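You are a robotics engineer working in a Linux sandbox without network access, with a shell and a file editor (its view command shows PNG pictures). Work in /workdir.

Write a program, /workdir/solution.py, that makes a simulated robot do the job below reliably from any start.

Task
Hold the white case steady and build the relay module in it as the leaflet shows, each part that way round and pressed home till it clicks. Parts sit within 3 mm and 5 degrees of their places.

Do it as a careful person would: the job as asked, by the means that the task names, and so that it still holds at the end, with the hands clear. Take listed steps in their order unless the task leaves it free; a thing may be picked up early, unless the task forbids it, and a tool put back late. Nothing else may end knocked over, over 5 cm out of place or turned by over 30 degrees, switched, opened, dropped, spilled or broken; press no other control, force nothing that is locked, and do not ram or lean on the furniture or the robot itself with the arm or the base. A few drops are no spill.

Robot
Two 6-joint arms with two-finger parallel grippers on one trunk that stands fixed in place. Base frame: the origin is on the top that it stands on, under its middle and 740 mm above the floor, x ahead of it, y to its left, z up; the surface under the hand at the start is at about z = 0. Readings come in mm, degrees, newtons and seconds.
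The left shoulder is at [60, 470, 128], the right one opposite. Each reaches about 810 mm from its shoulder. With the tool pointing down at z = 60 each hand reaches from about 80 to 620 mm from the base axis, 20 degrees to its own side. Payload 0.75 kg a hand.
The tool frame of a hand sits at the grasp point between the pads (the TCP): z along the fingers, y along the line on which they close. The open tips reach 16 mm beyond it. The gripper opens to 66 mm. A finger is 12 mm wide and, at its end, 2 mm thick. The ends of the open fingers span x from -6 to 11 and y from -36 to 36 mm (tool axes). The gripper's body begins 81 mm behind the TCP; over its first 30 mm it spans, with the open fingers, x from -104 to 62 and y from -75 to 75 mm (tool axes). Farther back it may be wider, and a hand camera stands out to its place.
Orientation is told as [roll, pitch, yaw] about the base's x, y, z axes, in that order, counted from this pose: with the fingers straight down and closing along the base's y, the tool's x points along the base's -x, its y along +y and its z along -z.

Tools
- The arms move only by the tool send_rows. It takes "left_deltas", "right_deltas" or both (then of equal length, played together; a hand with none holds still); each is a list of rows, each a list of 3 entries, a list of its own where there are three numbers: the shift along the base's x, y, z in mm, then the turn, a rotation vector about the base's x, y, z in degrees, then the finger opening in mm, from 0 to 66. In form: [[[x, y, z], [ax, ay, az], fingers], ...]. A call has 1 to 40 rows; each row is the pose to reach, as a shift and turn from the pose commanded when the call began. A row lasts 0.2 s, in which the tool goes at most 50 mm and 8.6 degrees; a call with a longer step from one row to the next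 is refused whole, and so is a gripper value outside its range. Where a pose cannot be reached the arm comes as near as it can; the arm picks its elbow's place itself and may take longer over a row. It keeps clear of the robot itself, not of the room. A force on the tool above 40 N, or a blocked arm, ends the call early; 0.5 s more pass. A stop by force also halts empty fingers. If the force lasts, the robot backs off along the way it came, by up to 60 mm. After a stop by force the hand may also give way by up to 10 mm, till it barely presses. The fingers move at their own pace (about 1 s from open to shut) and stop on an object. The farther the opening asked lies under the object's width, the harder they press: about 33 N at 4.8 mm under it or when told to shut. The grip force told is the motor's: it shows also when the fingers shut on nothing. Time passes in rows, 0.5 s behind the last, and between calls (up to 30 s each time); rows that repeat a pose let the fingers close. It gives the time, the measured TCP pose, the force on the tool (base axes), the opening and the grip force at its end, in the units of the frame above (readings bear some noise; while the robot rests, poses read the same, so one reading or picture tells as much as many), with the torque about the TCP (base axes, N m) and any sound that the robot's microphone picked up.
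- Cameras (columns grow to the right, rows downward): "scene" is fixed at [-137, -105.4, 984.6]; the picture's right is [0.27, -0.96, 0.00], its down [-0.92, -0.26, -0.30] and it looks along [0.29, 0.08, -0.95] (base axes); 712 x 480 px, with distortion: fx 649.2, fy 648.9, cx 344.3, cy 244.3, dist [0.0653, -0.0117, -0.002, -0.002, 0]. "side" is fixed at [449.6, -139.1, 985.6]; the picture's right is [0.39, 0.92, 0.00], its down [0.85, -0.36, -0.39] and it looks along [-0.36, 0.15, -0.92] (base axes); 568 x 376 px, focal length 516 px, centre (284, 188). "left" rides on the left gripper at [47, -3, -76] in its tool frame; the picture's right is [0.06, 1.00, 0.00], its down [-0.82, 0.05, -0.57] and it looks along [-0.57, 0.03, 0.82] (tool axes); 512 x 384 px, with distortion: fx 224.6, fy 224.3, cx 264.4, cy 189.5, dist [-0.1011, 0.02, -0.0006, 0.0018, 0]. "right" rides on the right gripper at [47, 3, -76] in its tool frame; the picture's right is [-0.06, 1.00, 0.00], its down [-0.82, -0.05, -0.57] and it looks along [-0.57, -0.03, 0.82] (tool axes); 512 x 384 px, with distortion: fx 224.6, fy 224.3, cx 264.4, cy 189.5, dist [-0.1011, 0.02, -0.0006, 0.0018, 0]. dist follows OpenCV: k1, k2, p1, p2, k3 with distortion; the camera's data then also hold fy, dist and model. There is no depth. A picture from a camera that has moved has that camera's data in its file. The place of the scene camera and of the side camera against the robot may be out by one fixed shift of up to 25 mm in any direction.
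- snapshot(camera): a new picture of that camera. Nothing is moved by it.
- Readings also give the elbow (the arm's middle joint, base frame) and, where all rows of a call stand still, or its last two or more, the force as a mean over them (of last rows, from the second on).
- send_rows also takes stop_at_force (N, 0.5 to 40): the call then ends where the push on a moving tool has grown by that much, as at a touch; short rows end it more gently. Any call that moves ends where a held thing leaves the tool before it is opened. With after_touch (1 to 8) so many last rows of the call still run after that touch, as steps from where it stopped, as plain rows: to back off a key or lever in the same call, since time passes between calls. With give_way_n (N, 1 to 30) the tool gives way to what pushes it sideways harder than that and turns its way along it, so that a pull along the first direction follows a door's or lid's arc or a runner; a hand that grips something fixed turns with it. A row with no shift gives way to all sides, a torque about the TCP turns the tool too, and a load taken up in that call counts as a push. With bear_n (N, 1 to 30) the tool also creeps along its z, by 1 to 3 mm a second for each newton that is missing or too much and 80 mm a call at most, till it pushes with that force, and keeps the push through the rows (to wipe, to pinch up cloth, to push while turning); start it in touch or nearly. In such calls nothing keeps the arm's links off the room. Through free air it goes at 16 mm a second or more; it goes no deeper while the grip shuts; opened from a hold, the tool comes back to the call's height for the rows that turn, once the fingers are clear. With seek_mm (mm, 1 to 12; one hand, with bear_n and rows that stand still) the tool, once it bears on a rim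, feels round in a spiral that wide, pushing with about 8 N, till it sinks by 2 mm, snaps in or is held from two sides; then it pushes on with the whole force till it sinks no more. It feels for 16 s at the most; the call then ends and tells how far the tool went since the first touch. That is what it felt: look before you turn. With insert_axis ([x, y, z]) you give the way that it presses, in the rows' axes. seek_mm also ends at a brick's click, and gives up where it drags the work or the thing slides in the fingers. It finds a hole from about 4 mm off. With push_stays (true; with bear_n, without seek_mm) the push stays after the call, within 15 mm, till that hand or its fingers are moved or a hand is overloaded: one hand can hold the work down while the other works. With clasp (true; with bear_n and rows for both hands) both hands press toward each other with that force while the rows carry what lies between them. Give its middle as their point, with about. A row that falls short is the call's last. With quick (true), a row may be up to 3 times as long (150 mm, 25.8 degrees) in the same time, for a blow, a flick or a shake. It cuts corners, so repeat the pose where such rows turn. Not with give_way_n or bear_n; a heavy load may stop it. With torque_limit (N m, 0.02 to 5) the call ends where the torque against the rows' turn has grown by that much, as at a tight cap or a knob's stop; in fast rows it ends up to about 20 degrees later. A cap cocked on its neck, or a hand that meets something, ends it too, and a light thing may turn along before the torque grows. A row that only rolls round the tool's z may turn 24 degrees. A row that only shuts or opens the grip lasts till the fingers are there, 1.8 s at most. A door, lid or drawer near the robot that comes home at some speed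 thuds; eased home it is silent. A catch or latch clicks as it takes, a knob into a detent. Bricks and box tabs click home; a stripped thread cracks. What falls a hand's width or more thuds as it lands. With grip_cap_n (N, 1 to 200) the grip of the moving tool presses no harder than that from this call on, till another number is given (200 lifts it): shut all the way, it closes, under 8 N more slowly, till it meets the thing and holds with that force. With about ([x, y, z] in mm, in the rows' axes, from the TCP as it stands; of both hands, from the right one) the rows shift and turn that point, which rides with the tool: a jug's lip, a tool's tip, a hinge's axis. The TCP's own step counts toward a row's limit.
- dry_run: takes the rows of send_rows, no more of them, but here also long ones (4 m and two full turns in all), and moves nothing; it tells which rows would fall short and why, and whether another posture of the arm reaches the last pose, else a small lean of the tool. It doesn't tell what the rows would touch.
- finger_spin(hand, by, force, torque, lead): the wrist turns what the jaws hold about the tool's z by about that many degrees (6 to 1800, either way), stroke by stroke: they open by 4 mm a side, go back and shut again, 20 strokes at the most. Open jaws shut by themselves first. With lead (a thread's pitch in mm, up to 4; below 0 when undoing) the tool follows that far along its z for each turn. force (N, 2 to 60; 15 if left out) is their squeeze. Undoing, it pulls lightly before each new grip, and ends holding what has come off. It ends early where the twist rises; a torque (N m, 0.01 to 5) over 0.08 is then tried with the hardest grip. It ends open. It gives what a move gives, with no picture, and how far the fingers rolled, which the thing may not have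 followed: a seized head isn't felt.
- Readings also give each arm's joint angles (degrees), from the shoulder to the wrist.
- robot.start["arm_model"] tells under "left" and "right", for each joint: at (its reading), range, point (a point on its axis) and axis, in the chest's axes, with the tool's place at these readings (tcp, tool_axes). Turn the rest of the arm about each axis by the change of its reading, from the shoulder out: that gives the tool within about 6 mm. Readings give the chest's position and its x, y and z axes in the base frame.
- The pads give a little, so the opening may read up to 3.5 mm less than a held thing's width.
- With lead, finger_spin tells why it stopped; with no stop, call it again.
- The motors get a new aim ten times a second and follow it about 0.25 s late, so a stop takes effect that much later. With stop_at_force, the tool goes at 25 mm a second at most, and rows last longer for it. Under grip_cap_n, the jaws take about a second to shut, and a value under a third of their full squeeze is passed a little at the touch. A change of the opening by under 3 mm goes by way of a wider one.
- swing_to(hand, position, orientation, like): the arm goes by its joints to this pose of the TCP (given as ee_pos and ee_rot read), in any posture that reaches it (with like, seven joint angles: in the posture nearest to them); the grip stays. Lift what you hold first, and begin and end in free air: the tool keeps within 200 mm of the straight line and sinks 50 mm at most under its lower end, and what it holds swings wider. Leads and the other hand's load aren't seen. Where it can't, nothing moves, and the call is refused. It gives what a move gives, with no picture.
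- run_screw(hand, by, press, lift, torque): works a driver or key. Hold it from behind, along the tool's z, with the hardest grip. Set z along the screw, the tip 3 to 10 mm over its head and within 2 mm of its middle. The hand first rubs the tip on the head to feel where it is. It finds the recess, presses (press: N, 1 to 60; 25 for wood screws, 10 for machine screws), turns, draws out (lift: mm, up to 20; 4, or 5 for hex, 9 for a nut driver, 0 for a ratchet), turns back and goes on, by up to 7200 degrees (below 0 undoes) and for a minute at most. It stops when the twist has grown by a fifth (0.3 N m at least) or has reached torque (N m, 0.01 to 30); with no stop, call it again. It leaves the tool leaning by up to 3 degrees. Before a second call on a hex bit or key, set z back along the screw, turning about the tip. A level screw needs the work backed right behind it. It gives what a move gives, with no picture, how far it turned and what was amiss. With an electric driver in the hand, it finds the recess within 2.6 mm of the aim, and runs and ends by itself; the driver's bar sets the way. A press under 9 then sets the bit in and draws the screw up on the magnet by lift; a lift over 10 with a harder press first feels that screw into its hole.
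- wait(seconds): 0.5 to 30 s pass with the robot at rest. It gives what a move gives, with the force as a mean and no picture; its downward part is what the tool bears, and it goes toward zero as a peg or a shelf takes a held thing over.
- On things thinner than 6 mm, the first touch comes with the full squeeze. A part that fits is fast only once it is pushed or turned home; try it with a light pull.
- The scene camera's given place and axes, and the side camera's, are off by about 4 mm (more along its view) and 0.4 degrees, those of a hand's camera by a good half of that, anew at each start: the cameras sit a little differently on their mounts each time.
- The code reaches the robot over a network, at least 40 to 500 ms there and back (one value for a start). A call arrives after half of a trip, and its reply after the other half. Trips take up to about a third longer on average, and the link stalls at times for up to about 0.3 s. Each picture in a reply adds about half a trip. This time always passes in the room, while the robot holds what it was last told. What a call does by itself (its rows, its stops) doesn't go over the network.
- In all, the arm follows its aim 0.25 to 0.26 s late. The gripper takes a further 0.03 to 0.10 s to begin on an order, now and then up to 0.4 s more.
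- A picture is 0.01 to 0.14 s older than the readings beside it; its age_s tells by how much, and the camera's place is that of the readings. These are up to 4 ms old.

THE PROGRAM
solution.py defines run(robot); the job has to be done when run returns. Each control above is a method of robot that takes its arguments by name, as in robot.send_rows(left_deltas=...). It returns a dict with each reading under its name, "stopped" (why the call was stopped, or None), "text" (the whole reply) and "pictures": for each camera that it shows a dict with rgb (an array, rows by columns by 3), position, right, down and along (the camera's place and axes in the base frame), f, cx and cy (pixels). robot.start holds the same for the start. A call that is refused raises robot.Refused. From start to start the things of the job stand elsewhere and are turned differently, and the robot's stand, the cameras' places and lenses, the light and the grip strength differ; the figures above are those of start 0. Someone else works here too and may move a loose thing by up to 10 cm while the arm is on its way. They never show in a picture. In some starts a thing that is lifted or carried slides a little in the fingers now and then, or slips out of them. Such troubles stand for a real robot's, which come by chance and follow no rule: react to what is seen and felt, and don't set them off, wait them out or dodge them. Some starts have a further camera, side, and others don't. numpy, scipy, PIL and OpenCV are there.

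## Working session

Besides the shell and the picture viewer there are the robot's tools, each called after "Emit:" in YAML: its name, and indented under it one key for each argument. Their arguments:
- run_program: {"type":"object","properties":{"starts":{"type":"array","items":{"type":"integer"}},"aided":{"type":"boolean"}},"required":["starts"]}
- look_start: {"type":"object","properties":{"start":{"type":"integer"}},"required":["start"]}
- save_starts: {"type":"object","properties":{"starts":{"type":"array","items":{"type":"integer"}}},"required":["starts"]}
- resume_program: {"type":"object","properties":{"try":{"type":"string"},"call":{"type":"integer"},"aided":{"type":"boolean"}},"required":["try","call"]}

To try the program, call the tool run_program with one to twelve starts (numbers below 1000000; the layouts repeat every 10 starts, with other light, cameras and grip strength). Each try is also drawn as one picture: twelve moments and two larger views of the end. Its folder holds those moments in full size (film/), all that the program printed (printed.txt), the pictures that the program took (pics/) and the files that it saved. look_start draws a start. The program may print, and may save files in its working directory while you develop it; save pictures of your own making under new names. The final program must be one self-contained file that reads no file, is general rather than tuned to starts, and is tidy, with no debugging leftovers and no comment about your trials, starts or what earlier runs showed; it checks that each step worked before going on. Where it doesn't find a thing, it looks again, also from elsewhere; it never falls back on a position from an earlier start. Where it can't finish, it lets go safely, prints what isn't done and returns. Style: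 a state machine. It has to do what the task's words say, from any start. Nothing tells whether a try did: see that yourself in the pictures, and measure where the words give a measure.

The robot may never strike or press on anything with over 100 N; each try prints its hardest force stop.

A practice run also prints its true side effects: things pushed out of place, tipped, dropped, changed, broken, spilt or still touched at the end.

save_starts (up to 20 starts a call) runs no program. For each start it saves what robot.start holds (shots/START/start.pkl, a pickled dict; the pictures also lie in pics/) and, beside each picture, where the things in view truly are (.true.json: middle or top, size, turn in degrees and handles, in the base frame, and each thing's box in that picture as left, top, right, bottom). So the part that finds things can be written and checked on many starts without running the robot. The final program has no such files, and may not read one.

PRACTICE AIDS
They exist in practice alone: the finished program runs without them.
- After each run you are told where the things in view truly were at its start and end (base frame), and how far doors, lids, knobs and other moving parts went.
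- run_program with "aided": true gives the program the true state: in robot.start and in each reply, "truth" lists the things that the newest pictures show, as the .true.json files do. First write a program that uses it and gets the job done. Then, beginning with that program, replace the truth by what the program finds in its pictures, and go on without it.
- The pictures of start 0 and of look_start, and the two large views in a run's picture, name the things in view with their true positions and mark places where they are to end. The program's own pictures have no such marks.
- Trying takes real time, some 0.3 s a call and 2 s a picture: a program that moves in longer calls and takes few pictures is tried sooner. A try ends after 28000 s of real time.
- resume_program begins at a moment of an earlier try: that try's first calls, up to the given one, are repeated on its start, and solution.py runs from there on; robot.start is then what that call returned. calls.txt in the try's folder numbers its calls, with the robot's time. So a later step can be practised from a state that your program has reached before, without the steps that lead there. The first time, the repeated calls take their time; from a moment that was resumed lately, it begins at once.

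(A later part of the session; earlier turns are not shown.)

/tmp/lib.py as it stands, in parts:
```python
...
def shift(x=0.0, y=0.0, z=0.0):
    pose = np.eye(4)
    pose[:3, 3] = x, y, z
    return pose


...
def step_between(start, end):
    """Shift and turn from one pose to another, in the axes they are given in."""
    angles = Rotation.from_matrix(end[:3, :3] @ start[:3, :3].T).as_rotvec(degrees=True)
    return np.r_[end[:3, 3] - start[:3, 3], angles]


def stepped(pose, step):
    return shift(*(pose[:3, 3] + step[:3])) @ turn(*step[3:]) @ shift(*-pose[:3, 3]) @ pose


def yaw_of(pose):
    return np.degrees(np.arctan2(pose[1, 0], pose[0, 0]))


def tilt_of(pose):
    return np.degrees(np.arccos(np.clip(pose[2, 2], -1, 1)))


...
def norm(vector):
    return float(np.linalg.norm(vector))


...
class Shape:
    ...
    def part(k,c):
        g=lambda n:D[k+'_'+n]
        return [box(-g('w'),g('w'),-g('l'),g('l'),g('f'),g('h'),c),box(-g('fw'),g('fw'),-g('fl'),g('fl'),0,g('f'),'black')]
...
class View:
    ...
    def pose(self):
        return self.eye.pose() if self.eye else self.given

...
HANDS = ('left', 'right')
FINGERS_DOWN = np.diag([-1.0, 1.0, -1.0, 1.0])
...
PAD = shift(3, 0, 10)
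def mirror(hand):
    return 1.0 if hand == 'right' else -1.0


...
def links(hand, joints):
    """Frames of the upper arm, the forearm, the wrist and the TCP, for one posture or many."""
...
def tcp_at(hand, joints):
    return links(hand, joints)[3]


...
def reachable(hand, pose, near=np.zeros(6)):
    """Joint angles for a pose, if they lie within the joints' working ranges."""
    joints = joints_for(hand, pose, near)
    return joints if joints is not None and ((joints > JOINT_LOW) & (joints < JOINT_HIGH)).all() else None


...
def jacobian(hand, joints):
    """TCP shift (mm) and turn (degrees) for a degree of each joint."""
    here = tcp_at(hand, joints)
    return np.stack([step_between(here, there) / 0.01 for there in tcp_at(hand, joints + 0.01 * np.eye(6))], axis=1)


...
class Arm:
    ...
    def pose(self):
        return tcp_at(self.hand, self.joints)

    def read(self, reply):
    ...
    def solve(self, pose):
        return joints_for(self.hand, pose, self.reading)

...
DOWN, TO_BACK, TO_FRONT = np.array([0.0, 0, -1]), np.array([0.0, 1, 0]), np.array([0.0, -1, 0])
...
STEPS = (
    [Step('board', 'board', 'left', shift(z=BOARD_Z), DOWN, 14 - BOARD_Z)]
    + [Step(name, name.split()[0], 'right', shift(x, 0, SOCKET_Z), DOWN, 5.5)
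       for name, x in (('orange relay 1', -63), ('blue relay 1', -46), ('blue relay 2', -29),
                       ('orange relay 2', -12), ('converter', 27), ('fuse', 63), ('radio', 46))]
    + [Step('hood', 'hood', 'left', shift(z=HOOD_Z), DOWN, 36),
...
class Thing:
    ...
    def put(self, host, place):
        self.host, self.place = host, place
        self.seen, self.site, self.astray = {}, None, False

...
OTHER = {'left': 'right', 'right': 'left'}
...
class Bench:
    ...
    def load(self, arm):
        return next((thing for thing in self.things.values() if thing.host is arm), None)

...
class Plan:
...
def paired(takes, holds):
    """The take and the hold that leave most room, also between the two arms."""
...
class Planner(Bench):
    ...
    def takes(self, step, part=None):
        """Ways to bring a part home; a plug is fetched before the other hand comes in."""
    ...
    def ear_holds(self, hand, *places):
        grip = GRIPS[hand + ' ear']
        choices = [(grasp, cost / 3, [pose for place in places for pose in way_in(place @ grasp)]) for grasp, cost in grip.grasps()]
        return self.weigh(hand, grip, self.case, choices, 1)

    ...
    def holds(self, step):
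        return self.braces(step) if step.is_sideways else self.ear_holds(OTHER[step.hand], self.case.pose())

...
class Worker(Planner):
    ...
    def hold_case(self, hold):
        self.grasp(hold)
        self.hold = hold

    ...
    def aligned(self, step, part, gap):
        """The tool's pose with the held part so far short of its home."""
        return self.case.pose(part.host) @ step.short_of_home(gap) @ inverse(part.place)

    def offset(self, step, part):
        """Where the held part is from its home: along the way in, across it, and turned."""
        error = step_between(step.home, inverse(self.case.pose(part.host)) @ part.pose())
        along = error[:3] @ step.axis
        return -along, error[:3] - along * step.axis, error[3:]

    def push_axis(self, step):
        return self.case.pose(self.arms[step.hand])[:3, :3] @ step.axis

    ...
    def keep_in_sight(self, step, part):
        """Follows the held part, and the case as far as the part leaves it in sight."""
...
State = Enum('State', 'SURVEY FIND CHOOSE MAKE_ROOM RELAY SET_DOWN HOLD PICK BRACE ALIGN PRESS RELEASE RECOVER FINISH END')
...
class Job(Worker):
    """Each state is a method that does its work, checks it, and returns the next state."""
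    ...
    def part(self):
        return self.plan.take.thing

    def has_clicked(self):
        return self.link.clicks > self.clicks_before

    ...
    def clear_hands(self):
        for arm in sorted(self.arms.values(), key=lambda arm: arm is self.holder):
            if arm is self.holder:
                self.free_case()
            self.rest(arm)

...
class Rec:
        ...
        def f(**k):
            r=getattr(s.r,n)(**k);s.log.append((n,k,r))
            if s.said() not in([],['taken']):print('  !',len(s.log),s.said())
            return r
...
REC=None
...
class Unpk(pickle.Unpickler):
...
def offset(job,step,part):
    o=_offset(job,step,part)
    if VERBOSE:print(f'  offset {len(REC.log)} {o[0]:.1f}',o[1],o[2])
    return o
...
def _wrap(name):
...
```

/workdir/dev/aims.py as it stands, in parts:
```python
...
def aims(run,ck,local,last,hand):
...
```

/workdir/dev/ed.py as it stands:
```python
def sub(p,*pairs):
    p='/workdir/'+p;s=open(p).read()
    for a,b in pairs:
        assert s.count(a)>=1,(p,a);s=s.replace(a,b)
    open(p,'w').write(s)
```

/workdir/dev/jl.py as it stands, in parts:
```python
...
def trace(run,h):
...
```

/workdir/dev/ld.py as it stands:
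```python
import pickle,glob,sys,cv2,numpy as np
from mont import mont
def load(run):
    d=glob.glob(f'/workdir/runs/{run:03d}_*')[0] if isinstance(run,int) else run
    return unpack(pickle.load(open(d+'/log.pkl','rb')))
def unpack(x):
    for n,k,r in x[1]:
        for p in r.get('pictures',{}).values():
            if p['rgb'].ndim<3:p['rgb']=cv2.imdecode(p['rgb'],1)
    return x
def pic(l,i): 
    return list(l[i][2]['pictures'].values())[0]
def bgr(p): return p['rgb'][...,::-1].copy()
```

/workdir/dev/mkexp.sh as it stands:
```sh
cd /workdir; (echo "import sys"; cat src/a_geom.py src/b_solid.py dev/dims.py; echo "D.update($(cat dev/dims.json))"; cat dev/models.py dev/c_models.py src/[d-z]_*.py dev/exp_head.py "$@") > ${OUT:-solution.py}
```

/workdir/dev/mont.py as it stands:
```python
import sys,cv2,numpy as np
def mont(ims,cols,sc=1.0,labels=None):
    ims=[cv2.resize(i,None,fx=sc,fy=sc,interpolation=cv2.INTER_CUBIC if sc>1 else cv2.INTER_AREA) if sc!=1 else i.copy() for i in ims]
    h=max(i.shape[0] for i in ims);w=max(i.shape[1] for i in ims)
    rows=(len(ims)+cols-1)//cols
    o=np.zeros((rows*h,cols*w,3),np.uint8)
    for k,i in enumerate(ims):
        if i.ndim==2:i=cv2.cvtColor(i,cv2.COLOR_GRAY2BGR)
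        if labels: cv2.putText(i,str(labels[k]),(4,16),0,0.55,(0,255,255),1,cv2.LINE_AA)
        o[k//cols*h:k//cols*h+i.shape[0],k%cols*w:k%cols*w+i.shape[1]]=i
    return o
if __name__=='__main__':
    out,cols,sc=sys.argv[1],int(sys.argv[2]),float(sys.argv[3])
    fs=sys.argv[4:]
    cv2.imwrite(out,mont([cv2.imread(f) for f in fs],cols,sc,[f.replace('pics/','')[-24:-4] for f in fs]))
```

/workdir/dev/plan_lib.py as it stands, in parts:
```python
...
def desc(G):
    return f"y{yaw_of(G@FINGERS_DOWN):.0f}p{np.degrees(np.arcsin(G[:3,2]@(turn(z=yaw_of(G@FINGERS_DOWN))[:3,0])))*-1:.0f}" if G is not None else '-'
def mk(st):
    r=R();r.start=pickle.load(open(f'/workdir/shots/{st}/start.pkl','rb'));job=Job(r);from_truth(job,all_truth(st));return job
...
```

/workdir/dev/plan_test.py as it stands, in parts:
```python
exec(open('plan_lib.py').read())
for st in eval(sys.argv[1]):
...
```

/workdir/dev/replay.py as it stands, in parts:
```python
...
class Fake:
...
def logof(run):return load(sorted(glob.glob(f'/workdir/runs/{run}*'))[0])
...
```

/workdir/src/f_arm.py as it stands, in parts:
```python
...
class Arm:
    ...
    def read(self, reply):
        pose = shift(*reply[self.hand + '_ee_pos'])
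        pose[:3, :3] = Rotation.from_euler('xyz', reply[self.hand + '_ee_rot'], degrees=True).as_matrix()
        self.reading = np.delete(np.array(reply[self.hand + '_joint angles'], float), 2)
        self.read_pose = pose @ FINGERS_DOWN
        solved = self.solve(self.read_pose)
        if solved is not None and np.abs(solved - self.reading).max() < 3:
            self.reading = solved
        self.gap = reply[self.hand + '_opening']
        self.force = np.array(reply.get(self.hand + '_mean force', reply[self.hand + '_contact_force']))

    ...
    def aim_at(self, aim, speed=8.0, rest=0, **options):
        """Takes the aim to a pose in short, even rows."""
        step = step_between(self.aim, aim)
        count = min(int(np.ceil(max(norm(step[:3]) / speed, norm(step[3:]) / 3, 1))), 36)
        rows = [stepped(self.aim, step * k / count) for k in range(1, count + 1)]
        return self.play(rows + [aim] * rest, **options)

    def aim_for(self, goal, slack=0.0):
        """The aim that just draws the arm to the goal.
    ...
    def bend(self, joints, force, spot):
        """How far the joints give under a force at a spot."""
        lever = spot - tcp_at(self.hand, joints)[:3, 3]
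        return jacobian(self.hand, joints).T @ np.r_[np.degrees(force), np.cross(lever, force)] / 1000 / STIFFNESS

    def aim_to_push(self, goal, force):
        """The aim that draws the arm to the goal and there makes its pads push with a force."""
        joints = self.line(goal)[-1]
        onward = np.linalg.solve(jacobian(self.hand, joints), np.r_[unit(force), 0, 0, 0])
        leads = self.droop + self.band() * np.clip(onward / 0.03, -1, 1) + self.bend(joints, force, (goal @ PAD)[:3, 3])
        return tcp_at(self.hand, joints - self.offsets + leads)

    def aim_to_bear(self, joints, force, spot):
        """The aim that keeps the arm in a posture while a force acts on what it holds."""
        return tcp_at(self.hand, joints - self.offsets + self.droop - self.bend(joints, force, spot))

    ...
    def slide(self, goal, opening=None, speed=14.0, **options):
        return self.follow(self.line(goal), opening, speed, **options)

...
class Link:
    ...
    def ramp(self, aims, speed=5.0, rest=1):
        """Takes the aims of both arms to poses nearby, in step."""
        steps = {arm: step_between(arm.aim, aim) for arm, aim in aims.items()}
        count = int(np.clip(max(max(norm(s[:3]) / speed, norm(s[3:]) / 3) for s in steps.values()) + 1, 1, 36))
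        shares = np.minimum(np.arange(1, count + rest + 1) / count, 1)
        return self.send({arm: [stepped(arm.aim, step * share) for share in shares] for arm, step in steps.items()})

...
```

```bash
cd /workdir/dev; for f in e5 e6 e7 e8; do echo "== $f"; cut -c1-260 $f.py; done; grep -h -B4 "heard: snap" ../runs/0{27,28,29,30,31,32,33,34}*/trace.txt | grep -A0 "offset" | tail -5; for d in ../runs/02[2-9]* ../runs/03*; do echo $d; awk '/PRESS (front|back)/{f=1} /RELEASE|RECOVER/{f=0} f&&/offset|heard/' $d/trace.txt 2>/dev/null| cut -c1-80 | tr '\n' '|' | sed 's/  */ /g' | cut -c1-900; echo; done
```

```text
== e5
def main(r):
    link=Link(r);L,R=link.arms['left'],link.arms['right'];rng=np.random.default_rng(int(abs(sum(r.start['left_ee_pos']))*100+abs(sum(r.start['right_ee_pos']))*1000));out=[];t0=time.time()
    def rows(arm,poses):return [[s[:3].tolist(),s[3:].tolist(),30.] for s in (step_between(arm.aim,p) for p in poses)]
    def gap(ql,qr):return ball_gaps(arm_balls('left',ql,hand_balls(30)),arm_balls('right',qr,hand_balls(30))).min()
    def pose(h):
        while 1:
            p=pointing((rng.uniform(100,260),rng.uniform(-110,130),rng.uniform(20,120)),rng.uniform(-180,180),rng.choice([0,-6,-12,rng.uniform(-50,35),rng.uniform(-50,35)]));q=reachable(h,p)
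            if q is not None and q[4]>10 and abs(q[5]-home[h][5])<165 and ball_gaps(arm_balls(h,q,hand_balls(30)),POST_BALLS).min()>15:return p,q
    home={'left':reachable('left',REST_POSES['left']),'right':reachable('right',REST_POSES['right'])}
    L.travel(spaced([L.joints,home['left']]));R.travel(spaced([R.joints,home['right']]))
    while len(out)<1500 and time.time()-t0<600:
        still,mover=(L,R) if rng.random()<.5 else (R,L)
        ps,qs=pose(still.hand);pm,qm=pose(mover.hand)
        G=lambda q:gap(*((qs,q) if still is L else (q,qs)))
        if not -45<G(qm)<-15:continue
        d=unit(rng.normal(size=3)*[1,1,.6]+[0,mirror(still.hand),.3]);way=[shift(*d*s)@pm for s in np.arange(140,-1,-5.)];qw=[reachable(mover.hand,p) for p in way]
        if any(q is None or q[4]<8 for q in qw) or min(p[2,3] for p in way)<15:continue
        g=np.array([G(q) for q in qw])
        if g[0]<55:continue
        qq=qw[np.flatnonzero(g<5)[0]];A,B=arm_balls(still.hand,qs,hand_balls(30)),arm_balls(mover.hand,qq,hand_balls(30));nn=len(UPPER_BALLS)+len(FORE_BALLS)+3
        if min(ball_gaps(A[:nn],B).min(),ball_gaps(B[:nn],A).min())>12 and rng.random()<.75:continue
        k=max(0,np.flatnonzero(g<55)[0]-1);way,qw=way[k:],qw[k:]
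        a=np.linspace(mover.joints,qw[0],6)[1:];b=np.linspace(still.joints,qs,6)[1:]
        if min(gap(*((y,x) if still is L else (x,y))) for x,y in zip(np.linspace(mover.joints,qw[0],15),np.linspace(still.joints,qs,15)))<45:continue
        try:rep=r.r.dry_run(**{mover.hand+'_deltas':rows(mover,list(tcp_at(mover.hand,a))+way),still.hand+'_deltas':rows(still,list(tcp_at(still.hand,b))+[ps]*len(way))})
        except r.Refused as e:print('refused',e);continue
        out.append((still.hand,qs,qw,rep['text']))
        if 0:print(rep['text'][:700],[k for k in rep])
    pickle.dump(out,open('probe.pkl','wb'));print(len(out))
== e6
def top_pose(x,y,z,yaw,pitch):
    tool=pointing((0,0,0),yaw,pitch);skin=apply(tool,SHUT_FINGERS);low=skin[skin[:,2].argmin()]
    return shift(x-low[0],y-low[1],z-low[2])@tool
def both(job,tag):
    L,R=job.arms['left'],job.arms['right'];o=[]
    for a in(L,R):
        v=job.look(a);f=job.measure(v,job.case,WIDE,job.case.pose(a));job.note(v,job.case,f,False)
        o.append(f'{a.hand} #{len(REC.log)} sup {f.support:.2f} case {f.seen[:3,3]} {yaw_of(f.seen):.1f} tilt {tilt_of(f.seen):.1f} tip {apply(inverse(f.seen)@a.pose,[3,0,16])} F {a.force}')
    print('>'+tag,' | '.join(o),'gap',job.offset(job.step,job.part)[:2],job.link.clicks,job.link.pops)
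def main(r):
    job=restore('027_start22',512);step,part=job.step,job.part;arm,holder=part.host,job.holder
    both(job,'start');job.snapshot('side')
    goal, stand = job.aligned(step, part, 4.0), holder.pose
    line = unit((stand @ PAD - part.pose())[:3, 3] * [1, 1, 0])
    arm.slide(goal, speed=3, free=False);both(job,'slid')
    for force in (1.5, 3):
        job.link.ramp({arm: arm.aim_to_push(goal, force * line), holder: holder.aim_to_push(stand, -force * line)});both(job,f'F{force}')
    job.snapshot('side')
    job.link.ramp({arm: arm.aim_for(arm.pose), holder: holder.aim_for(holder.pose)});both(job,'relaxed')
== e7
def both(job,tag):
    L,R=job.arms['left'],job.arms['right'];o=[]
    for a in(L,R):
        v=job.look(a);f=job.measure(v,job.case,WIDE,job.case.pose(a) if a is R else a.pose@job.inhand);job.note(v,job.case,f,False)
        o.append(f'{a.hand} #{len(REC.log)} sup {f.support:.2f} case {f.seen[:3,3]} {yaw_of(f.seen):.1f} tilt {tilt_of(f.seen):.1f} hand {to_twist(inverse(f.seen)@a.pose@FINGERS_DOWN)}')
    print('>'+tag,' | '.join(o),'gap',job.offset(job.step,job.part),job.link.clicks,job.link.pops)
def holds(self,step):
    hand='left';grip = GRIPS[hand + ' ear']
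    choices = [(grasp, cost / 3, way_in(self.case.pose() @ grasp)) for grasp, cost in grip.grasps()]
    return self.weigh(hand, grip, self.case, choices, 1,-PUSH_LEAD * self.case.pose()[:3, :3] @ step.axis)
Planner.holds=holds
def main(r):
    job=restore('027_start22',402);step=job.step
    job.rest(job.arms['right']);job.free_case()
    job.plan=job.best_plan(step,[p for p in job.plugs if not p.host]);job.hold_case(job.plan.hold);job.pick(job.plan.take)
    part=job.part;arm,holder=part.host,job.holder;job.clicks_before=job.link.clicks
    job.inhand=inverse(holder.pose)@job.case.pose(holder)
    job.line_up(step,part);checkpoint(job,'lined')
    both(job,'start');stand=holder.joints
    arm.slide(job.aligned(step, part, 5.0), speed=3, free=False);both(job,'slid')
    for force in (1.5,3,4.5,6):
        goal=job.aligned(step,part,max(job.offset(step,part)[0]-2,0));push=force*job.push_axis(step)
        job.link.ramp({arm: arm.aim_to_push(goal,push), holder: holder.aim_to_bear(stand,push,(goal@PAD)[:3,3])});both(job,f'F{force}')
        if job.has_clicked():break
    job.link.ramp({arm: arm.aim_for(arm.pose), holder: holder.aim_for(holder.pose)});both(job,'relaxed')
== e8
def both(job,tag):
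    L,R=job.arms['left'],job.arms['right'];o=[]
    for a in(L,R):
        v=job.look(a);f=job.measure(v,job.case,WIDE,job.case.pose(a));job.note(v,job.case,f,False)
        o.append(f'{a.hand} #{len(REC.log)} sup {f.support:.2f} case {f.seen[:3,3]} {yaw_of(f.seen):.1f} tilt {tilt_of(f.seen):.1f} tip {apply(inverse(f.seen)@a.pose,[3,0,16])} F {a.force}')
    print('>'+tag,' | '.join(o),'gap',job.offset(job.step,job.part),job.link.clicks,job.link.pops)
def brace_case(self, step, brace):
    arm, beside = self.arms[brace.hand], shift(*step.axis * 2) @ brace.grasp
    self.sight(arm, self.case, self.case.pose() @ beside)
    arm.grip(0)
    arm.slide(self.case.pose(arm) @ beside @ shift(z=-20))
    self.track(self.look(arm), self.case, NEAR)
    arm.slide(self.case.pose(arm) @ above(beside,3), speed=5)
    for k in range(3):
        self.track(self.look(arm), self.case, NEAR);print('>tip',apply(inverse(self.case.pose(arm))@arm.pose,[3,0,16]),apply(above(beside,3),[3,0,16]))
        if k<2:arm.settle(self.case.pose(arm) @ above(beside,3), 0.8, tries=2)
    r=arm.play([arm.aim]*3,free=False,bear_n=12,push_stays=True,insert_axis=[0,0,-1]);print('>',REC.said(),arm.pose[:3,3],arm.force)
    self.hold = brace
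def main(r):
    job=restore('027_start22',402);step=job.step
    job.rest(job.arms['right']);job.free_case();job.rest(job.arms['left'])
    job.plan=job.best_plan(step,[p for p in job.plugs if not p.host]);job.pick(job.plan.take)
    part=job.part;arm=part.host;job.clicks_before=job.link.clicks
    job.rest(arm);checkpoint(job,'picked');brace_case(job,step,job.plan.hold);holder=job.holder
    job.line_up(step,part);checkpoint(job,'lined')
    both(job,'start')
    arm.slide(job.aligned(step, part, 5.0), speed=3, free=False);both(job,'slid')
    for force in (1.5,3,4.5,6):
        goal=job.aligned(step,part,max(job.offset(step,part)[0]-2,0));push=force*job.push_axis(step)
        arm.aim_at(arm.aim_to_push(goal,push),speed=5,rest=1,free=False);both(job,f'F{force}')
        if job.has_clicked():break
    arm.relax();both(job,'relaxed')
  offset 47 4.6 [-0.   0.  -1.1] [ 0.6 -1.6 -1.2]
--
  offset 83 8.0 [ 1.   0.  -1.9] [ 0.1 -0.1  0.1]
--
  offset 85 5.9 [-0.1  0.  -2. ] [-0.3  0.2  2.4]
../runs/022_start16

../runs/023_start16

../runs/024_start16

../runs/025_start16

../runs/026_start16

../runs/027_start22
 ! 397 ['heard: snap']| offset 399 0.6 [0.2 0. 0.8] [ 0.3 -0.3 -0. ]| ! 437 ['heard: snap']| offset 439 0.6 [ 0.2 0. -1.2] [ 0.2 -0.7 -0.3]| offset 517 -0.3 [ 0.9 0. -1.2] [-0.6 0.3 -3.5]|

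../runs/027_start26

../runs/027_start28

../runs/028_start16

../runs/029_start16

../runs/029_start17

../runs/029_start8

../runs/030_start22

../runs/031_start22

../runs/032_start22

../runs/033_start22

../runs/034_start22
 offset 81 11.2 [-0.3 0. 0.2] [-0. 0.1 0.1]| offset 83 8.0 [ 1. 0. -1.9] [ 0.1 -0.1 0.1]| offset 85 5.9 [-0.1 0. -2. ] [-0.3 0.2 2.4]| ! 86 ['heard: snap']| offset 87 1.2 [-0. 0. -1.9] [-1. 0.6 -0. ]| offset 89 2.7 [-0.1 0. -1.1] [-1.3 0.5 0.2]| offset 159 10.6 [ 0.3 0. -0.8] [ 0.2 0. -0.1]| offset 161 7.5 [-1. 0. 1.5] [ 0.5 0.4 -0.2]| offset 163 7.7 [-0.7 0. 2. ] [ 0.2 0.5 -0.7]| offset 165 5.8 [ 0.6 0. -0.1] [-4.2 0.2 -3.1]|
```

```bash
cd /workdir/dev; cat > q.py <<'EOF'
exec(open('plan_lib.py').read())
Planner.holds=lambda self,step:self.ear_holds(OTHER[step.hand],self.case.pose())
import dataclasses
for st in range(10):
    job=mk(st);out=[]
    for k,step in enumerate(STEPS):
        if k<10:job.things[step.name].put(job.case,step.home);continue
        o=[]
        for s in (step,dataclasses.replace(step,hand='left')):
            if s.hand=='left' and step.home[0,3]<0:continue
            P=paired(job.takes(s),job.holds(s))
            if P.take:
                q=reachable(s.hand,job.case.pose()@s.home@P.take.grasp)
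                o.append(f'{s.hand[0]} {P.score:.0f} {desc(P.take.grasp)} e{q[2]:.0f} H{desc(P.hold.grasp)}')
            else:o.append(f'{s.hand[0]} none')
        out.append(' / '.join(o))
    print(st,' | '.join(out))
EOF
python3 q.py
```

```text
0 r 10 y90p-0 e68 Hy0p-50 | r 16 y90p-0 e89 Hy0p-45 / l 15 y90p-12 e74 Hy180p-40 | r 13 y-90p-6 e46 Hy0p-50 | r 16 y90p-0 e67 Hy0p-45 / l 15 y90p-12 e86 Hy180p-40
1 r none | r none / l none | r 15 y-90p-0 e64 Hy0p-50 | r 16 y90p-0 e88 Hy0p-50 / l 14 y90p-0 e76 Hy180p-54
2 r 14 y90p-0 e77 Hy0p-54 | r 16 y90p-0 e93 Hy0p-45 / l 13 y90p-12 e64 Hy180p-40 | r 15 y-90p-0 e44 Hy0p-50 | r 16 y90p-0 e68 Hy0p-45 / l 13 y90p-12 e83 Hy180p-40
3 r 15 y90p-12 e57 Hy0p-45 | r 16 y90p-0 e85 Hy0p-45 / l 6 y90p-6 e85 Hy180p-50 | r 15 y90p-12 e51 Hy0p-45 | r 16 y90p-0 e83 Hy0p-45 / l 7 y-90p-0 e66 Hy180p-50
4 r 5 y90p-0 e76 Hy0p-54 | r 16 y90p-0 e93 Hy0p-45 / l 15 y90p-12 e66 Hy180p-45 | r 15 y-90p-0 e45 Hy0p-50 | r 16 y90p-0 e70 Hy0p-45 / l 15 y90p-12 e88 Hy180p-45
5 r 15 y-90p-0 e60 Hy0p-50 | r 4 y90p8 e88 Hy0p-45 / l 2 y90p8 e82 Hy180p-54 | r 15 y90p-12 e67 Hy0p-45 | r 16 y90p-0 e91 Hy0p-45 / l 15 y-90p-0 e69 Hy180p-50
6 r 14 y90p-0 e69 Hy0p-54 | r 16 y90p-0 e89 Hy0p-50 / l 15 y90p-12 e72 Hy180p-45 | r 14 y90p-0 e42 Hy0p-54 | r 16 y90p-0 e69 Hy0p-50 / l 15 y90p-12 e79 Hy180p-45
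7 r 15 y90p-12 e37 Hy0p-45 | r 16 y90p-0 e75 Hy0p-45 / l 3 y90p-0 e93 Hy180p-54 | r 15 y90p-12 e38 Hy0p-45 | r 16 y90p-0 e75 Hy0p-45 / l 3 y90p-0 e78 Hy180p-54
8 r 14 y90p-0 e74 Hy0p-54 | r 16 y90p-0 e96 Hy0p-45 / l 11 y90p-12 e72 Hy180p-45 | r 15 y90p-12 e60 Hy0p-45 | r 16 y90p-0 e89 Hy0p-45 / l 15 y90p-12 e56 Hy180p-45
9 r 15 y-90p-0 e47 Hy0p-50 | r 9 y-90p-6 e79 Hy0p-45 / l 7 y-90p-6 e90 Hy180p-50 | r 15 y90p-12 e68 Hy0p-45 | r 16 y90p-0 e88 Hy0p-45 / l 15 y90p-12 e59 Hy180p-45
```

```bash
cd /workdir/dev; cat > ikdata.py <<'EOF'
exec(open('replay.py').read())
import re
D_=[]
for run in ('027_start22','027_start26','027_start28','034_start22'):
    d=glob.glob(f'/workdir/runs/{run}')[0];s,l=logof(run);REC=Fake(s)
    cks={}
    for m in re.finditer(r'CK (\d+) \((\d+)\) (\w+)',open(d+'/trace.txt').read()):cks[int(m[2])]=(int(m[1]),m[3])
    job=None
    for i,(n,k,r) in enumerate(l):
        if i in cks:
            state=cks[i][1];j=Unpk(open(f'{d}/ck_{cks[i][0]}.pkl','rb')).load();job=j;aims={h:a.aim for h,a in j.arms.items()};ok={h:not a.adrift for h,a in j.arms.items()}
        if 'left_ee_pos' not in r or n=='snapshot':continue
        now={h:np.delete(np.array(r[h+'_joint angles'],float),2) for h in HANDS}
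        if job:
          for h in HANDS:
            rows=k.get(h+'_deltas')
            if n=='swing_to' and k['hand']==h:
                p=shift(*k['position']);p[:3,:3]=Rotation.from_euler('xyz',k['orientation'],degrees=True).as_matrix();aims[h]=p@FINGERS_DOWN;ok[h]=True
            if rows:
                aims[h]=stepped(aims[h],np.r_[rows[-1][0],rows[-1][1]])
                if 'measured' in r['text'] or 'reach' in r['text'] or 'bear_n' in k or r['stopped']:ok[h]=False
                if ok[h] and state in('ALIGN','PICK','BRACE','FIND','HOLD') and r[h+'_opening']>=0:D_.append((run,i+1,h,state,len(rows),aims[h],now[h],now[h]-last[h],rows[-1][2]))
        last=now
pickle.dump(D_,open('/tmp/ik.pkl','wb'));print(len(D_))
EOF
python3 ikdata.py; cat > ikfit2.py <<'EOF'
exec(open('/tmp/lib.py').read())
np.set_printoptions(precision=2)
D_=[d for d in pickle.load(open('/tmp/ik.pkl','rb')) if d[6][4]>15]
sg=np.array([mirror(d[2]) for d in D_]);Q=np.array([d[6] for d in D_]);P=np.array([d[5] for d in D_]);M=np.array([d[7] for d in D_])
def jac(Q):
    out=np.zeros((len(Q),6,6));T=np.zeros((len(Q),4,4))
    for h in HANDS:
        m=sg==mirror(h);s=mirror(h);u,f,w,t=links(h,Q[m])
        ax=np.stack([u[:,:3,2]*0+[0,0,s],u[:,:3,1],u[:,:3,1],s*f[:,:3,0],f[:,:3,1],s*w[:,:3,0]],1);pt=np.stack([u[:,:3,3],u[:,:3,3],f[:,:3,3],f[:,:3,3],w[:,:3,3],w[:,:3,3]],1)
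        out[m]=np.concatenate([np.cross(ax,t[:,None,:3,3]-pt)/1000,ax],2).transpose(0,2,1);T[m]=t
    return out,T
def ik(lam,tp,tr,w,minit=0,maxit=40):
    q=Q.copy();live=np.ones(len(Q),bool)
    for it in range(maxit):
        J,T=jac(q);e=np.c_[(P[:,:3,3]-T[:,:3,3])/1000,Rotation.from_matrix(P[:,:3,:3]@T[:,:3,:3].transpose(0,2,1)).as_rotvec()]
        if it>=minit:live&=~((np.linalg.norm(e[:,:3],axis=1)<tp)&(np.linalg.norm(e[:,3:],axis=1)<tr))
        if not live.any():break
        J[:,3:]*=w;e[:,3:]*=w
        q+=live[:,None]*np.degrees((J.transpose(0,2,1)@np.linalg.solve(J@J.transpose(0,2,1)+lam**2*np.eye(6),e[...,None]))[...,0])
    return q-Q
def score(L):
    out=[]
    for j in(0,1,2,3,4,5):
        m=(np.abs(M[:,j])>.35)&(np.abs(M[:,j])<8);X=np.c_[np.sign(M[m,j]),np.ones(m.sum()),np.sin(np.radians(Q[m,1]))]
        if j==1:X=np.c_[X,X[:,0]*X[:,2]]
        y=L[m,j];c=np.linalg.lstsq(X,y,rcond=None)[0];out.append((c[0],np.mean(np.abs(y-X@c))))
    return np.array(out)
print(len(Q),'exact\n',score(ik(1e-3,1e-6,1e-5,1)).T)
R=[]
for lam in(.02,.03,.05,.08,.12):
    for tp in(2e-4,5e-4,1e-3,2e-3):
      for tr in(2e-3,1e-2,3e-2):
        for w in(.1,.3,1):
            s=score(ik(lam,tp,tr,w));R.append((s[2,1]/s[2,0]+s[4,1]/s[4,0],lam,tp,tr,w,s[:,0],s[:,1]))
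for r in sorted(R,key=lambda r:r[0])[:12]:print(*r)
EOF
timeout 400 python3 ikfit2.py
```

```text
863
844 exact
 [[ 0.14  0.91  0.34  0.05  0.19 -0.02]
 [ 0.16  0.23  0.41  0.59  0.38  0.69]]
2.8409429886529454 0.05 0.001 0.03 0.1 [0.13 0.88 0.29 0.04 0.13 0.04] [0.11 0.18 0.27 0.17 0.25 0.17]
2.860340499038975 0.03 0.001 0.03 0.1 [0.13 0.91 0.3  0.05 0.15 0.05] [0.13 0.19 0.3  0.24 0.29 0.28]
2.9155055177309634 0.03 0.0005 0.03 0.1 [0.14 0.91 0.31 0.06 0.17 0.04] [0.13 0.2  0.33 0.29 0.3  0.32]
2.9782373632970605 0.02 0.0005 0.03 0.1 [0.14 0.92 0.32 0.07 0.18 0.04] [0.14 0.21 0.36 0.38 0.33 0.43]
2.9872468846840645 0.08 0.001 0.03 0.1 [0.12 0.83 0.28 0.02 0.11 0.02] [0.09 0.17 0.26 0.13 0.22 0.12]
3.0013173336802996 0.02 0.0005 0.01 0.1 [0.14 0.92 0.32 0.06 0.18 0.01] [0.14 0.21 0.36 0.43 0.33 0.5 ]
3.0272221786683167 0.02 0.001 0.03 0.1 [0.13 0.92 0.31 0.06 0.16 0.04] [0.14 0.21 0.34 0.32 0.32 0.37]
3.0381659779485384 0.02 0.001 0.01 0.1 [0.13 0.93 0.31 0.05 0.17 0.01] [0.14 0.21 0.35 0.43 0.33 0.5 ]
3.0441779779903104 0.08 0.002 0.03 0.1 [0.09 0.81 0.27 0.01 0.09 0.01] [0.1  0.17 0.24 0.12 0.19 0.1 ]
3.050466377170083 0.05 0.002 0.03 0.1 [0.1  0.86 0.27 0.03 0.1  0.03] [0.11 0.17 0.26 0.14 0.22 0.15]
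3.0882037307496972 0.05 0.002 0.002 1 [ 0.13  0.9   0.31  0.05  0.17 -0.01] [0.15 0.21 0.34 0.52 0.34 0.6 ]
3.0965411948276262 0.03 0.0002 0.03 0.1 [ 0.14  0.9   0.31  0.05  0.17 -0.01] [0.13 0.21 0.36 0.43 0.32 0.5 ]
```

```bash
cd /workdir; cp -r src old/src_4; cd dev; cat > p.py <<'EOF'
from ed import sub
sub('src/f_arm.py',
("""        solved = self.solve(self.read_pose)
        if solved is not None and np.abs(solved - self.reading).max() < 3:
            self.reading = solved
""","""        rates, error = jacobian(self.hand, self.reading), step_between(tcp_at(self.hand, self.reading), self.read_pose)
        self.reading += np.linalg.solve(rates.T @ rates + 2 * np.eye(6), rates.T @ error)
"""))
EOF
python3 p.py; cat > e11.py <<'EOF'
STEPS=STEPS[:1]+STEPS[10:]
PIN=np.array([0,0,22.])
Planner.holds=lambda self,step:self.ear_holds(OTHER[step.hand],self.case.pose())
def both(job,tag):
    L,R=job.arms['left'],job.arms['right'];o=[]
    for a in(R,):
        f=job.case.pose(a)
        o.append(f'{a.hand} #{len(REC.log)} case {f[:3,3]} {yaw_of(f):.1f} tilt {tilt_of(f):.1f}')
    print('>'+tag,' | '.join(o),'L',L.pose[:3,3],f'{yaw_of(L.pose@FINGERS_DOWN):.1f}',L.gap,L.force,'R',R.force,'gap %.1f'%job.offset(job.step,job.part)[0],*job.offset(job.step,job.part)[1:],job.link.clicks,job.link.pops)
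def on_hold(self):
    if self.plan.hold is not self.hold:
        self.clear_hands();self.hold_case(self.plan.hold)
    return State.PICK
def on_brace(self):
    holder=self.holder;self.stand=holder.joints
    holder.aim_at(holder.aim_to_bear(self.stand,PIN,(holder.pose@PAD)[:3,3]),speed=5,rest=2,free=False)
    print('>pinned',holder.joints-self.stand,holder.force,'elbow',reachable('right',self.aligned(self.step,self.part,0))[2].round())
    return State.ALIGN
def press_sideways(self,step,part,has_clicked):
    arm,holder=part.host,self.holder;axis=self.push_axis(step);pad=(holder.pose@PAD)[:3,3];both(self,'start');first=self.case.pose(arm)
    arm.slide(self.aligned(step,part,5.0),speed=3,free=False)
    for force in (2,3.5,5,6.5,8,10):
        self.keep_in_sight(step,part);both(self,f'before F{force}')
        gap,across,turned=self.offset(step,part)
        if has_clicked() or norm(across)>4 or norm(step_between(first,self.case.pose(arm)))>12:break
        push=force*axis;lever=part.pose()[:3,3]-pad;lever=lever*min(1,280/norm(np.cross(lever,push)))*[1,1,0]
        bear=holder.aim_to_bear(self.stand+0,PIN,pad)
        aim=tcp_at(holder.hand,self.stand-holder.offsets+holder.droop-holder.bend(self.stand,PIN,pad)-holder.bend(self.stand,push,pad+lever))
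        self.link.ramp({arm:arm.aim_to_push(self.aligned(step,part,max(gap-2,0)),push+1.0*DOWN),holder:aim})
    self.link.ramp({arm:arm.aim_for(arm.pose),holder:holder.aim_to_bear(holder.joints,PIN*0,pad)})
    self.keep_in_sight(step,part);both(self,'relaxed')
Worker.press_sideways=press_sideways
def best_plan(self,step,parts):
    takes=[take for part in parts for take in self.takes(step,part)]
    if self.hold and self.hold.hand!=step.hand:
        plan=paired(takes,[self.hold])
        if plan.score>0.6*self.hold.score:return plan
    return paired(takes,self.holds(step)) if takes else Plan()
Planner.best_plan=best_plan
Job.on_hold=on_hold;Job.on_brace=on_brace;_wrap('on_hold');_wrap('on_brace')
TRIES_A_STEP=2
EOF
sh mkexp.sh dev/e11.py
```

```text
(no output)
```

Emit:
run_program:
  starts: [8,16,22]

```text
start 8: the program ran to its end; ended at 332 s after 206 calls; force stops 0; side effects: none; picture: runs/035_start8/film.png
truly, at the start (base frame, mm): white module case middle [174.0, -5.0, 7.0], turned -90.0 degrees; green relay board middle [61.0, 297.0, 28.0], turned -71.0 degrees; orange relay middle [262.0, -177.0, 21.0], turned -87.0 degrees; blue relay middle [268.0, -272.0, 21.0], turned -87.0 degrees; blue relay middle [265.0, -224.0, 21.0], turned -87.0 degrees; orange relay middle [271.0, -320.0, 21.0], turned -87.0 degrees; silver converter module middle [204.0, -220.0, 20.0], turned -87.0 degrees; red radio module middle [202.0, -176.0, 22.0], turned -87.0 degrees; yellow fuse middle [207.0, -258.0, 19.0], turned -87.0 degrees; grey module hood middle [193.0, 270.0, 24.0], turned -103.0 degrees; black display middle [210.0, -318.0, 15.0], turned -87.0 degrees; green terminal plug middle [-9.0, -127.0, 7.0], turned -65.0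 degrees; green terminal plug middle [79.0, -178.0, 7.0], turned -126.0 degrees; green terminal plug middle [18.0, -224.0, 7.0], turned 79.0 degrees; green terminal plug middle [4.0, -292.0, 7.0], turned 78.0 degrees; leaflet middle [486.0, 7.0, 133.0], turned -79.0 degrees
truly, at the end (base frame, mm): white module case middle [178.0, -31.0, 7.0], turned -68.0 degrees; green relay board middle [167.0, -42.0, 30.0], turned -76.0 degrees; orange relay middle [262.0, -177.0, 21.0], turned -87.0 degrees; blue relay middle [268.0, -272.0, 21.0], turned -87.0 degrees; blue relay middle [265.0, -224.0, 21.0], turned -87.0 degrees; orange relay middle [271.0, -320.0, 21.0], turned -87.0 degrees; silver converter module middle [204.0, -220.0, 20.0], turned -87.0 degrees; red radio module middle [202.0, -176.0, 22.0], turned -87.0 degrees; yellow fuse middle [207.0, -258.0, 19.0], turned -87.0 degrees; grey module hood middle [193.0, 270.0, 24.0], turned -103.0 degrees; black display middle [210.0, -318.0, 15.0], turned -87.0 degrees; green terminal plug middle [98.0, -280.0, 7.0], turned -29.0 degrees; green terminal plug middle [111.0, -18.0, 27.0], turned -78.0 degrees; green terminal plug middle [18.0, -224.0, 7.0], turned 79.0 degrees; green terminal plug middle [4.0, -292.0, 7.0], turned 78.0 degrees; parts holder middle [238.0, -250.0, 6.0], turned -87.0 degrees
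>pinned [ 0.3 -0.8  0.  -2.3  2.3  0.4] [  0.1 -10.5  22.1] elbow 82.0
>start right #130 case [167.4 -23.7  -0.9] -91.8 tilt 0.0 L [168.   75.4  20.3] -93.7 23.8 [-0.8 -8.7 22.7] R [ 0.9  9.8 -3. ] gap 10.6 [-0.5  0.  -0. ] [ 0.3  0.1 -0.2] 1 0
>before F2 right #132 case [167.5 -23.6  -0.7] -91.6 tilt 0.1 L [168.   75.5  20.3] -93.7 23.8 [-0.8 -9.1 23. ] R [ -2.9 -10.8  -4.7] gap 9.0 [1.  0.  0.1] [-0.1 -0.3  0. ] 1 0
>before F3.5 right #134 case [167.6 -23.5  -0.9] -91.4 tilt 0.2 L [168.2  75.6  20.2] -94.0 23.8 [ 6.  -0.5 28.2] R [-9.2  5.6  6.5] gap 7.0 [ 0.3  0.  -0.3] [ 0.4 -0.1  0.2] 1 0
>before F5 right #136 case [170.4 -23.   -0.8] -89.8 tilt 0.3 L [168.1  77.2  18.9] -95.2 24.3 [11.1 -1.8 21.6] R [-15.   -2.5   3.7] gap 5.6 [ 0.2  0.  -0.4] [ 1.1 -0.1 -1.2] 1 0
>before F6.5 right #138 case [173.7 -21.6   0.7] -87.6 tilt 0.5 L [167.6  78.1  17.7] -95.6 25.1 [17.1 -1.2 19.8] R [-21.   -5.9   5.8] gap 1.3 [ 1.9  0.  -1.7] [ 1.8 -0.3 -1. ] 2 0
>relaxed right #140 case [174.9 -22.3   0.4] -87.2 tilt 0.1 L [169.1  78.   18.4] -94.5 24.1 [-0.4  1.5  0.1] R [ 0.1 12.5  2.7] gap 2.8 [-0.2  0.  -0.9] [ 1.4 -0.5 -1.4] 2 0
>pinned [ 0.3 -0.6 -0.1 -2.9  1.8  2.8] [ -1.5 -10.1  20.9] elbow 102.0
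>start right #167 case [165.7 -20.8   0.7] -90.9 tilt 2.1 L [166.7  80.5  17.7] -95.9 23.9 [-1.5 -9.5 22.1] R [-0.1 -5.   0.6] gap 11.0 [ 0.1  0.  -0. ] [-0.1  0.1  0.2] 2 0
>before F2 right #169 case [165.7 -20.8   0.3] -91.0 tilt 2.1 L [166.7  80.6  17.7] -95.9 23.9 [-0.1 -9.6 22.1] R [-2.7 -7.5  1.3] gap 7.5 [0.1 0.  0.1] [-0.  -0.1  0.4] 2 0
>before F3.5 right #171 case [166.9 -20.5   0.3] -90.1 tilt 2.1 L [166.7  80.5  17.8] -96.3 23.9 [  5.9 -11.2  20.6] R [-7.3 -0.5  4.8] gap 4.5 [-0.1  0.   0. ] [ 0.6 -0.3 -0.5] 2 0
>before F5 right #173 case [171.4 -20.6   0.3] -87.0 tilt 0.7 L [166.8  80.5  17.8] -96.5 24.5 [10.1 -7.9 17.9] R [-11.6  -2.9   6.3] gap 2.9 [-1.2  0.  -2.2] [ 3.3  0.1 -2.5] 2 0
PRESS: the case is not where it was
  ! 178 ['heard: pop']
  ! 179 ['stopped in row 1 (left hand): the held thing left the tool; the commanded pose is now the measured one']
RECOVER: the right arm was held up: stopped in row 1 (left hand): the held thing left the tool; the commanded pose is now the measured one
HOLD: the case is not where it was
Not done: front plug 2, back plug 1, back plug 2, a part that came loose again
real 367s cpu 42s

start 16: the program ran to its end; ended at 339 s after 189 calls; force stops 0; side effects: none; picture: runs/035_start16/film.png
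truly, at the start (base frame, mm): white module case middle [187.0, 30.0, 7.0], turned -67.0 degrees; green relay board middle [-15.0, 231.0, 28.0], turned -110.0 degrees; orange relay middle [266.0, -163.0, 21.0], turned -88.0 degrees; blue relay middle [269.0, -259.0, 21.0], turned -88.0 degrees; blue relay middle [267.0, -211.0, 21.0], turned -88.0 degrees; orange relay middle [270.0, -307.0, 21.0], turned -88.0 degrees; silver converter module middle [207.0, -205.0, 20.0], turned -88.0 degrees; red radio module middle [206.0, -161.0, 22.0], turned -88.0 degrees; yellow fuse middle [208.0, -243.0, 19.0], turned -88.0 degrees; grey module hood middle [196.0, 259.0, 24.0], turned -121.0 degrees; black display middle [210.0, -303.0, 15.0], turned -88.0 degrees; green terminal plug middle [89.0, -126.0, 7.0], turned -95.0 degrees; green terminal plug middle [42.0, -226.0, 7.0], turned -57.0 degrees; green terminal plug middle [7.0, -300.0, 7.0], turned 81.0 degrees; green terminal plug middle [-43.0, -245.0, 7.0], turned 82.0 degrees; leaflet middle [445.0, -12.0, 133.0], turned -97.0 degrees
truly, at the end (base frame, mm): white module case middle [195.0, -3.0, 7.0], turned -56.0 degrees; green relay board middle [195.0, -3.0, 24.0], turned -56.0 degrees; orange relay middle [266.0, -163.0, 21.0], turned -88.0 degrees; blue relay middle [269.0, -259.0, 21.0], turned -88.0 degrees; blue relay middle [267.0, -211.0, 21.0], turned -88.0 degrees; orange relay middle [270.0, -307.0, 21.0], turned -88.0 degrees; silver converter module middle [207.0, -205.0, 20.0], turned -88.0 degrees; red radio module middle [206.0, -161.0, 22.0], turned -88.0 degrees; yellow fuse middle [208.0, -243.0, 19.0], turned -88.0 degrees; grey module hood middle [196.0, 259.0, 24.0], turned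 -121.0 degrees; black display middle [210.0, -303.0, 15.0], turned -88.0 degrees; green terminal plug middle [89.0, -126.0, 7.0], turned -95.0 degrees; green terminal plug middle [42.0, -226.0, 7.0], turned -57.0 degrees; green terminal plug middle [7.0, -300.0, 7.0], turned 81.0 degrees; green terminal plug middle [134.0, -2.0, 22.0], turned -49.0 degrees; parts holder middle [240.0, -236.0, 6.0], turned -88.0 degrees
>pinned [-0.2 -0.7  0.   4.1 -1.9 -1.4] [ 3.2 -4.2 20.6] elbow 89.0
>start right #115 case [197.1  16.2  -1.7] -55.6 tilt 0.1 L [137.7 100.5  18.5] -52.9 23.6 [ 3.2 -2.3 22. ] R [-0.9 -2.1  1.2] gap 11.1 [-0.5  0.   0.4] [0.3 0.  0.2] 1 0
>before F2 right #117 case [196.8  16.2  -1.4] -55.6 tilt 0.2 L [137.7 100.5  18.5] -52.8 23.6 [ 4.6 -2.6 20.2] R [ -3.5 -12.7   2.3] gap 8.2 [-1.1  0.  -0.6] [-0.3  0.1 -0.1] 1 0
>before F3.5 right #119 case [197.2  16.5  -1.6] -55.2 tilt 0.3 L [137.8 100.5  18.3] -52.8 23.6 [10.5  3.1 23.7] R [ -6.6 -10.6   5.6] gap 7.5 [-0.8  0.  -0.7] [ 0.  -0.1 -0.1] 1 0
>before F5 right #121 case [200.9  19.4  -1.4] -52.3 tilt 0.4 L [136.7 100.1  18. ] -53.1 24.1 [14.2  5.1 20.4] R [-9.7 -8.2  3.1] gap 4.8 [ 0.3  0.  -0.9] [ 0.6 -0.3 -2.4] 1 0
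PRESS: the case is not where it was
  ! 130 ['stopped in row 7 (right hand): the held thing left the tool; the commanded pose is now the measured one']
RECOVER: the right arm was held up: stopped in row 7 (right hand): the held thing left the tool; the commanded pose is now the measured one
FIND: the plug 1 is nowhere to be seen
Not done: front plug 1, front plug 2, back plug 1, back plug 2
real 365s cpu 61s

start 22: the program ran to its end; ended at 103 s after 59 calls; force stops 0; side effects: none; picture: runs/035_start22/film.png
truly, at the start (base frame, mm): white module case middle [181.0, 22.0, 7.0], turned -56.0 degrees; green relay board middle [48.0, 278.0, 28.0], turned -118.0 degrees; orange relay middle [315.0, -244.0, 21.0], turned -125.0 degrees; blue relay middle [261.0, -323.0, 21.0], turned -125.0 degrees; blue relay middle [288.0, -283.0, 21.0], turned -125.0 degrees; orange relay middle [233.0, -362.0, 21.0], turned -125.0 degrees; silver converter module middle [243.0, -243.0, 20.0], turned -125.0 degrees; red radio module middle [268.0, -206.0, 22.0], turned -125.0 degrees; yellow fuse middle [222.0, -274.0, 19.0], turned -125.0 degrees; grey module hood middle [224.0, 274.0, 24.0], turned -69.0 degrees; black display middle [187.0, -323.0, 15.0], turned -125.0 degrees; green terminal plug middle [102.0, -156.0, 7.0], turned -121.0 degrees; green terminal plug middle [33.0, -155.0, 7.0], turned -121.0 degrees; green terminal plug middle [66.0, -216.0, 7.0], turned 101.0 degrees; green terminal plug middle [56.0, -278.0, 7.0], turned 55.0 degrees; leaflet middle [465.0, 107.0, 133.0], turned -106.0 degrees
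truly, at the end (base frame, mm): white module case middle [181.0, 22.0, 7.0], turned -56.0 degrees; green relay board middle [48.0, 278.0, 28.0], turned -118.0 degrees; orange relay middle [315.0, -244.0, 21.0], turned -125.0 degrees; blue relay middle [261.0, -323.0, 21.0], turned -125.0 degrees; blue relay middle [288.0, -283.0, 21.0], turned -125.0 degrees; orange relay middle [233.0, -362.0, 21.0], turned -125.0 degrees; silver converter module middle [243.0, -243.0, 20.0], turned -125.0 degrees; red radio module middle [268.0, -206.0, 22.0], turned -125.0 degrees; yellow fuse middle [222.0, -274.0, 19.0], turned -125.0 degrees; grey module hood middle [224.0, 274.0, 24.0], turned -69.0 degrees; black display middle [187.0, -323.0, 15.0], turned -125.0 degrees; green terminal plug middle [102.0, -156.0, 7.0], turned -121.0 degrees; green terminal plug middle [33.0, -155.0, 7.0], turned -121.0 degrees; green terminal plug middle [66.0, -216.0, 7.0], turned 101.0 degrees; green terminal plug middle [56.0, -278.0, 7.0], turned 55.0 degrees; parts holder middle [251.0, -287.0, 6.0], turned -125.0 degrees
CHOOSE: there is no room to put the board in
CHOOSE: there is no room to put the board in
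CHOOSE: there is no room to put the board in
Not done: board, front plug 1, front plug 2, back plug 1, back plug 2
real 93s cpu 27s
```

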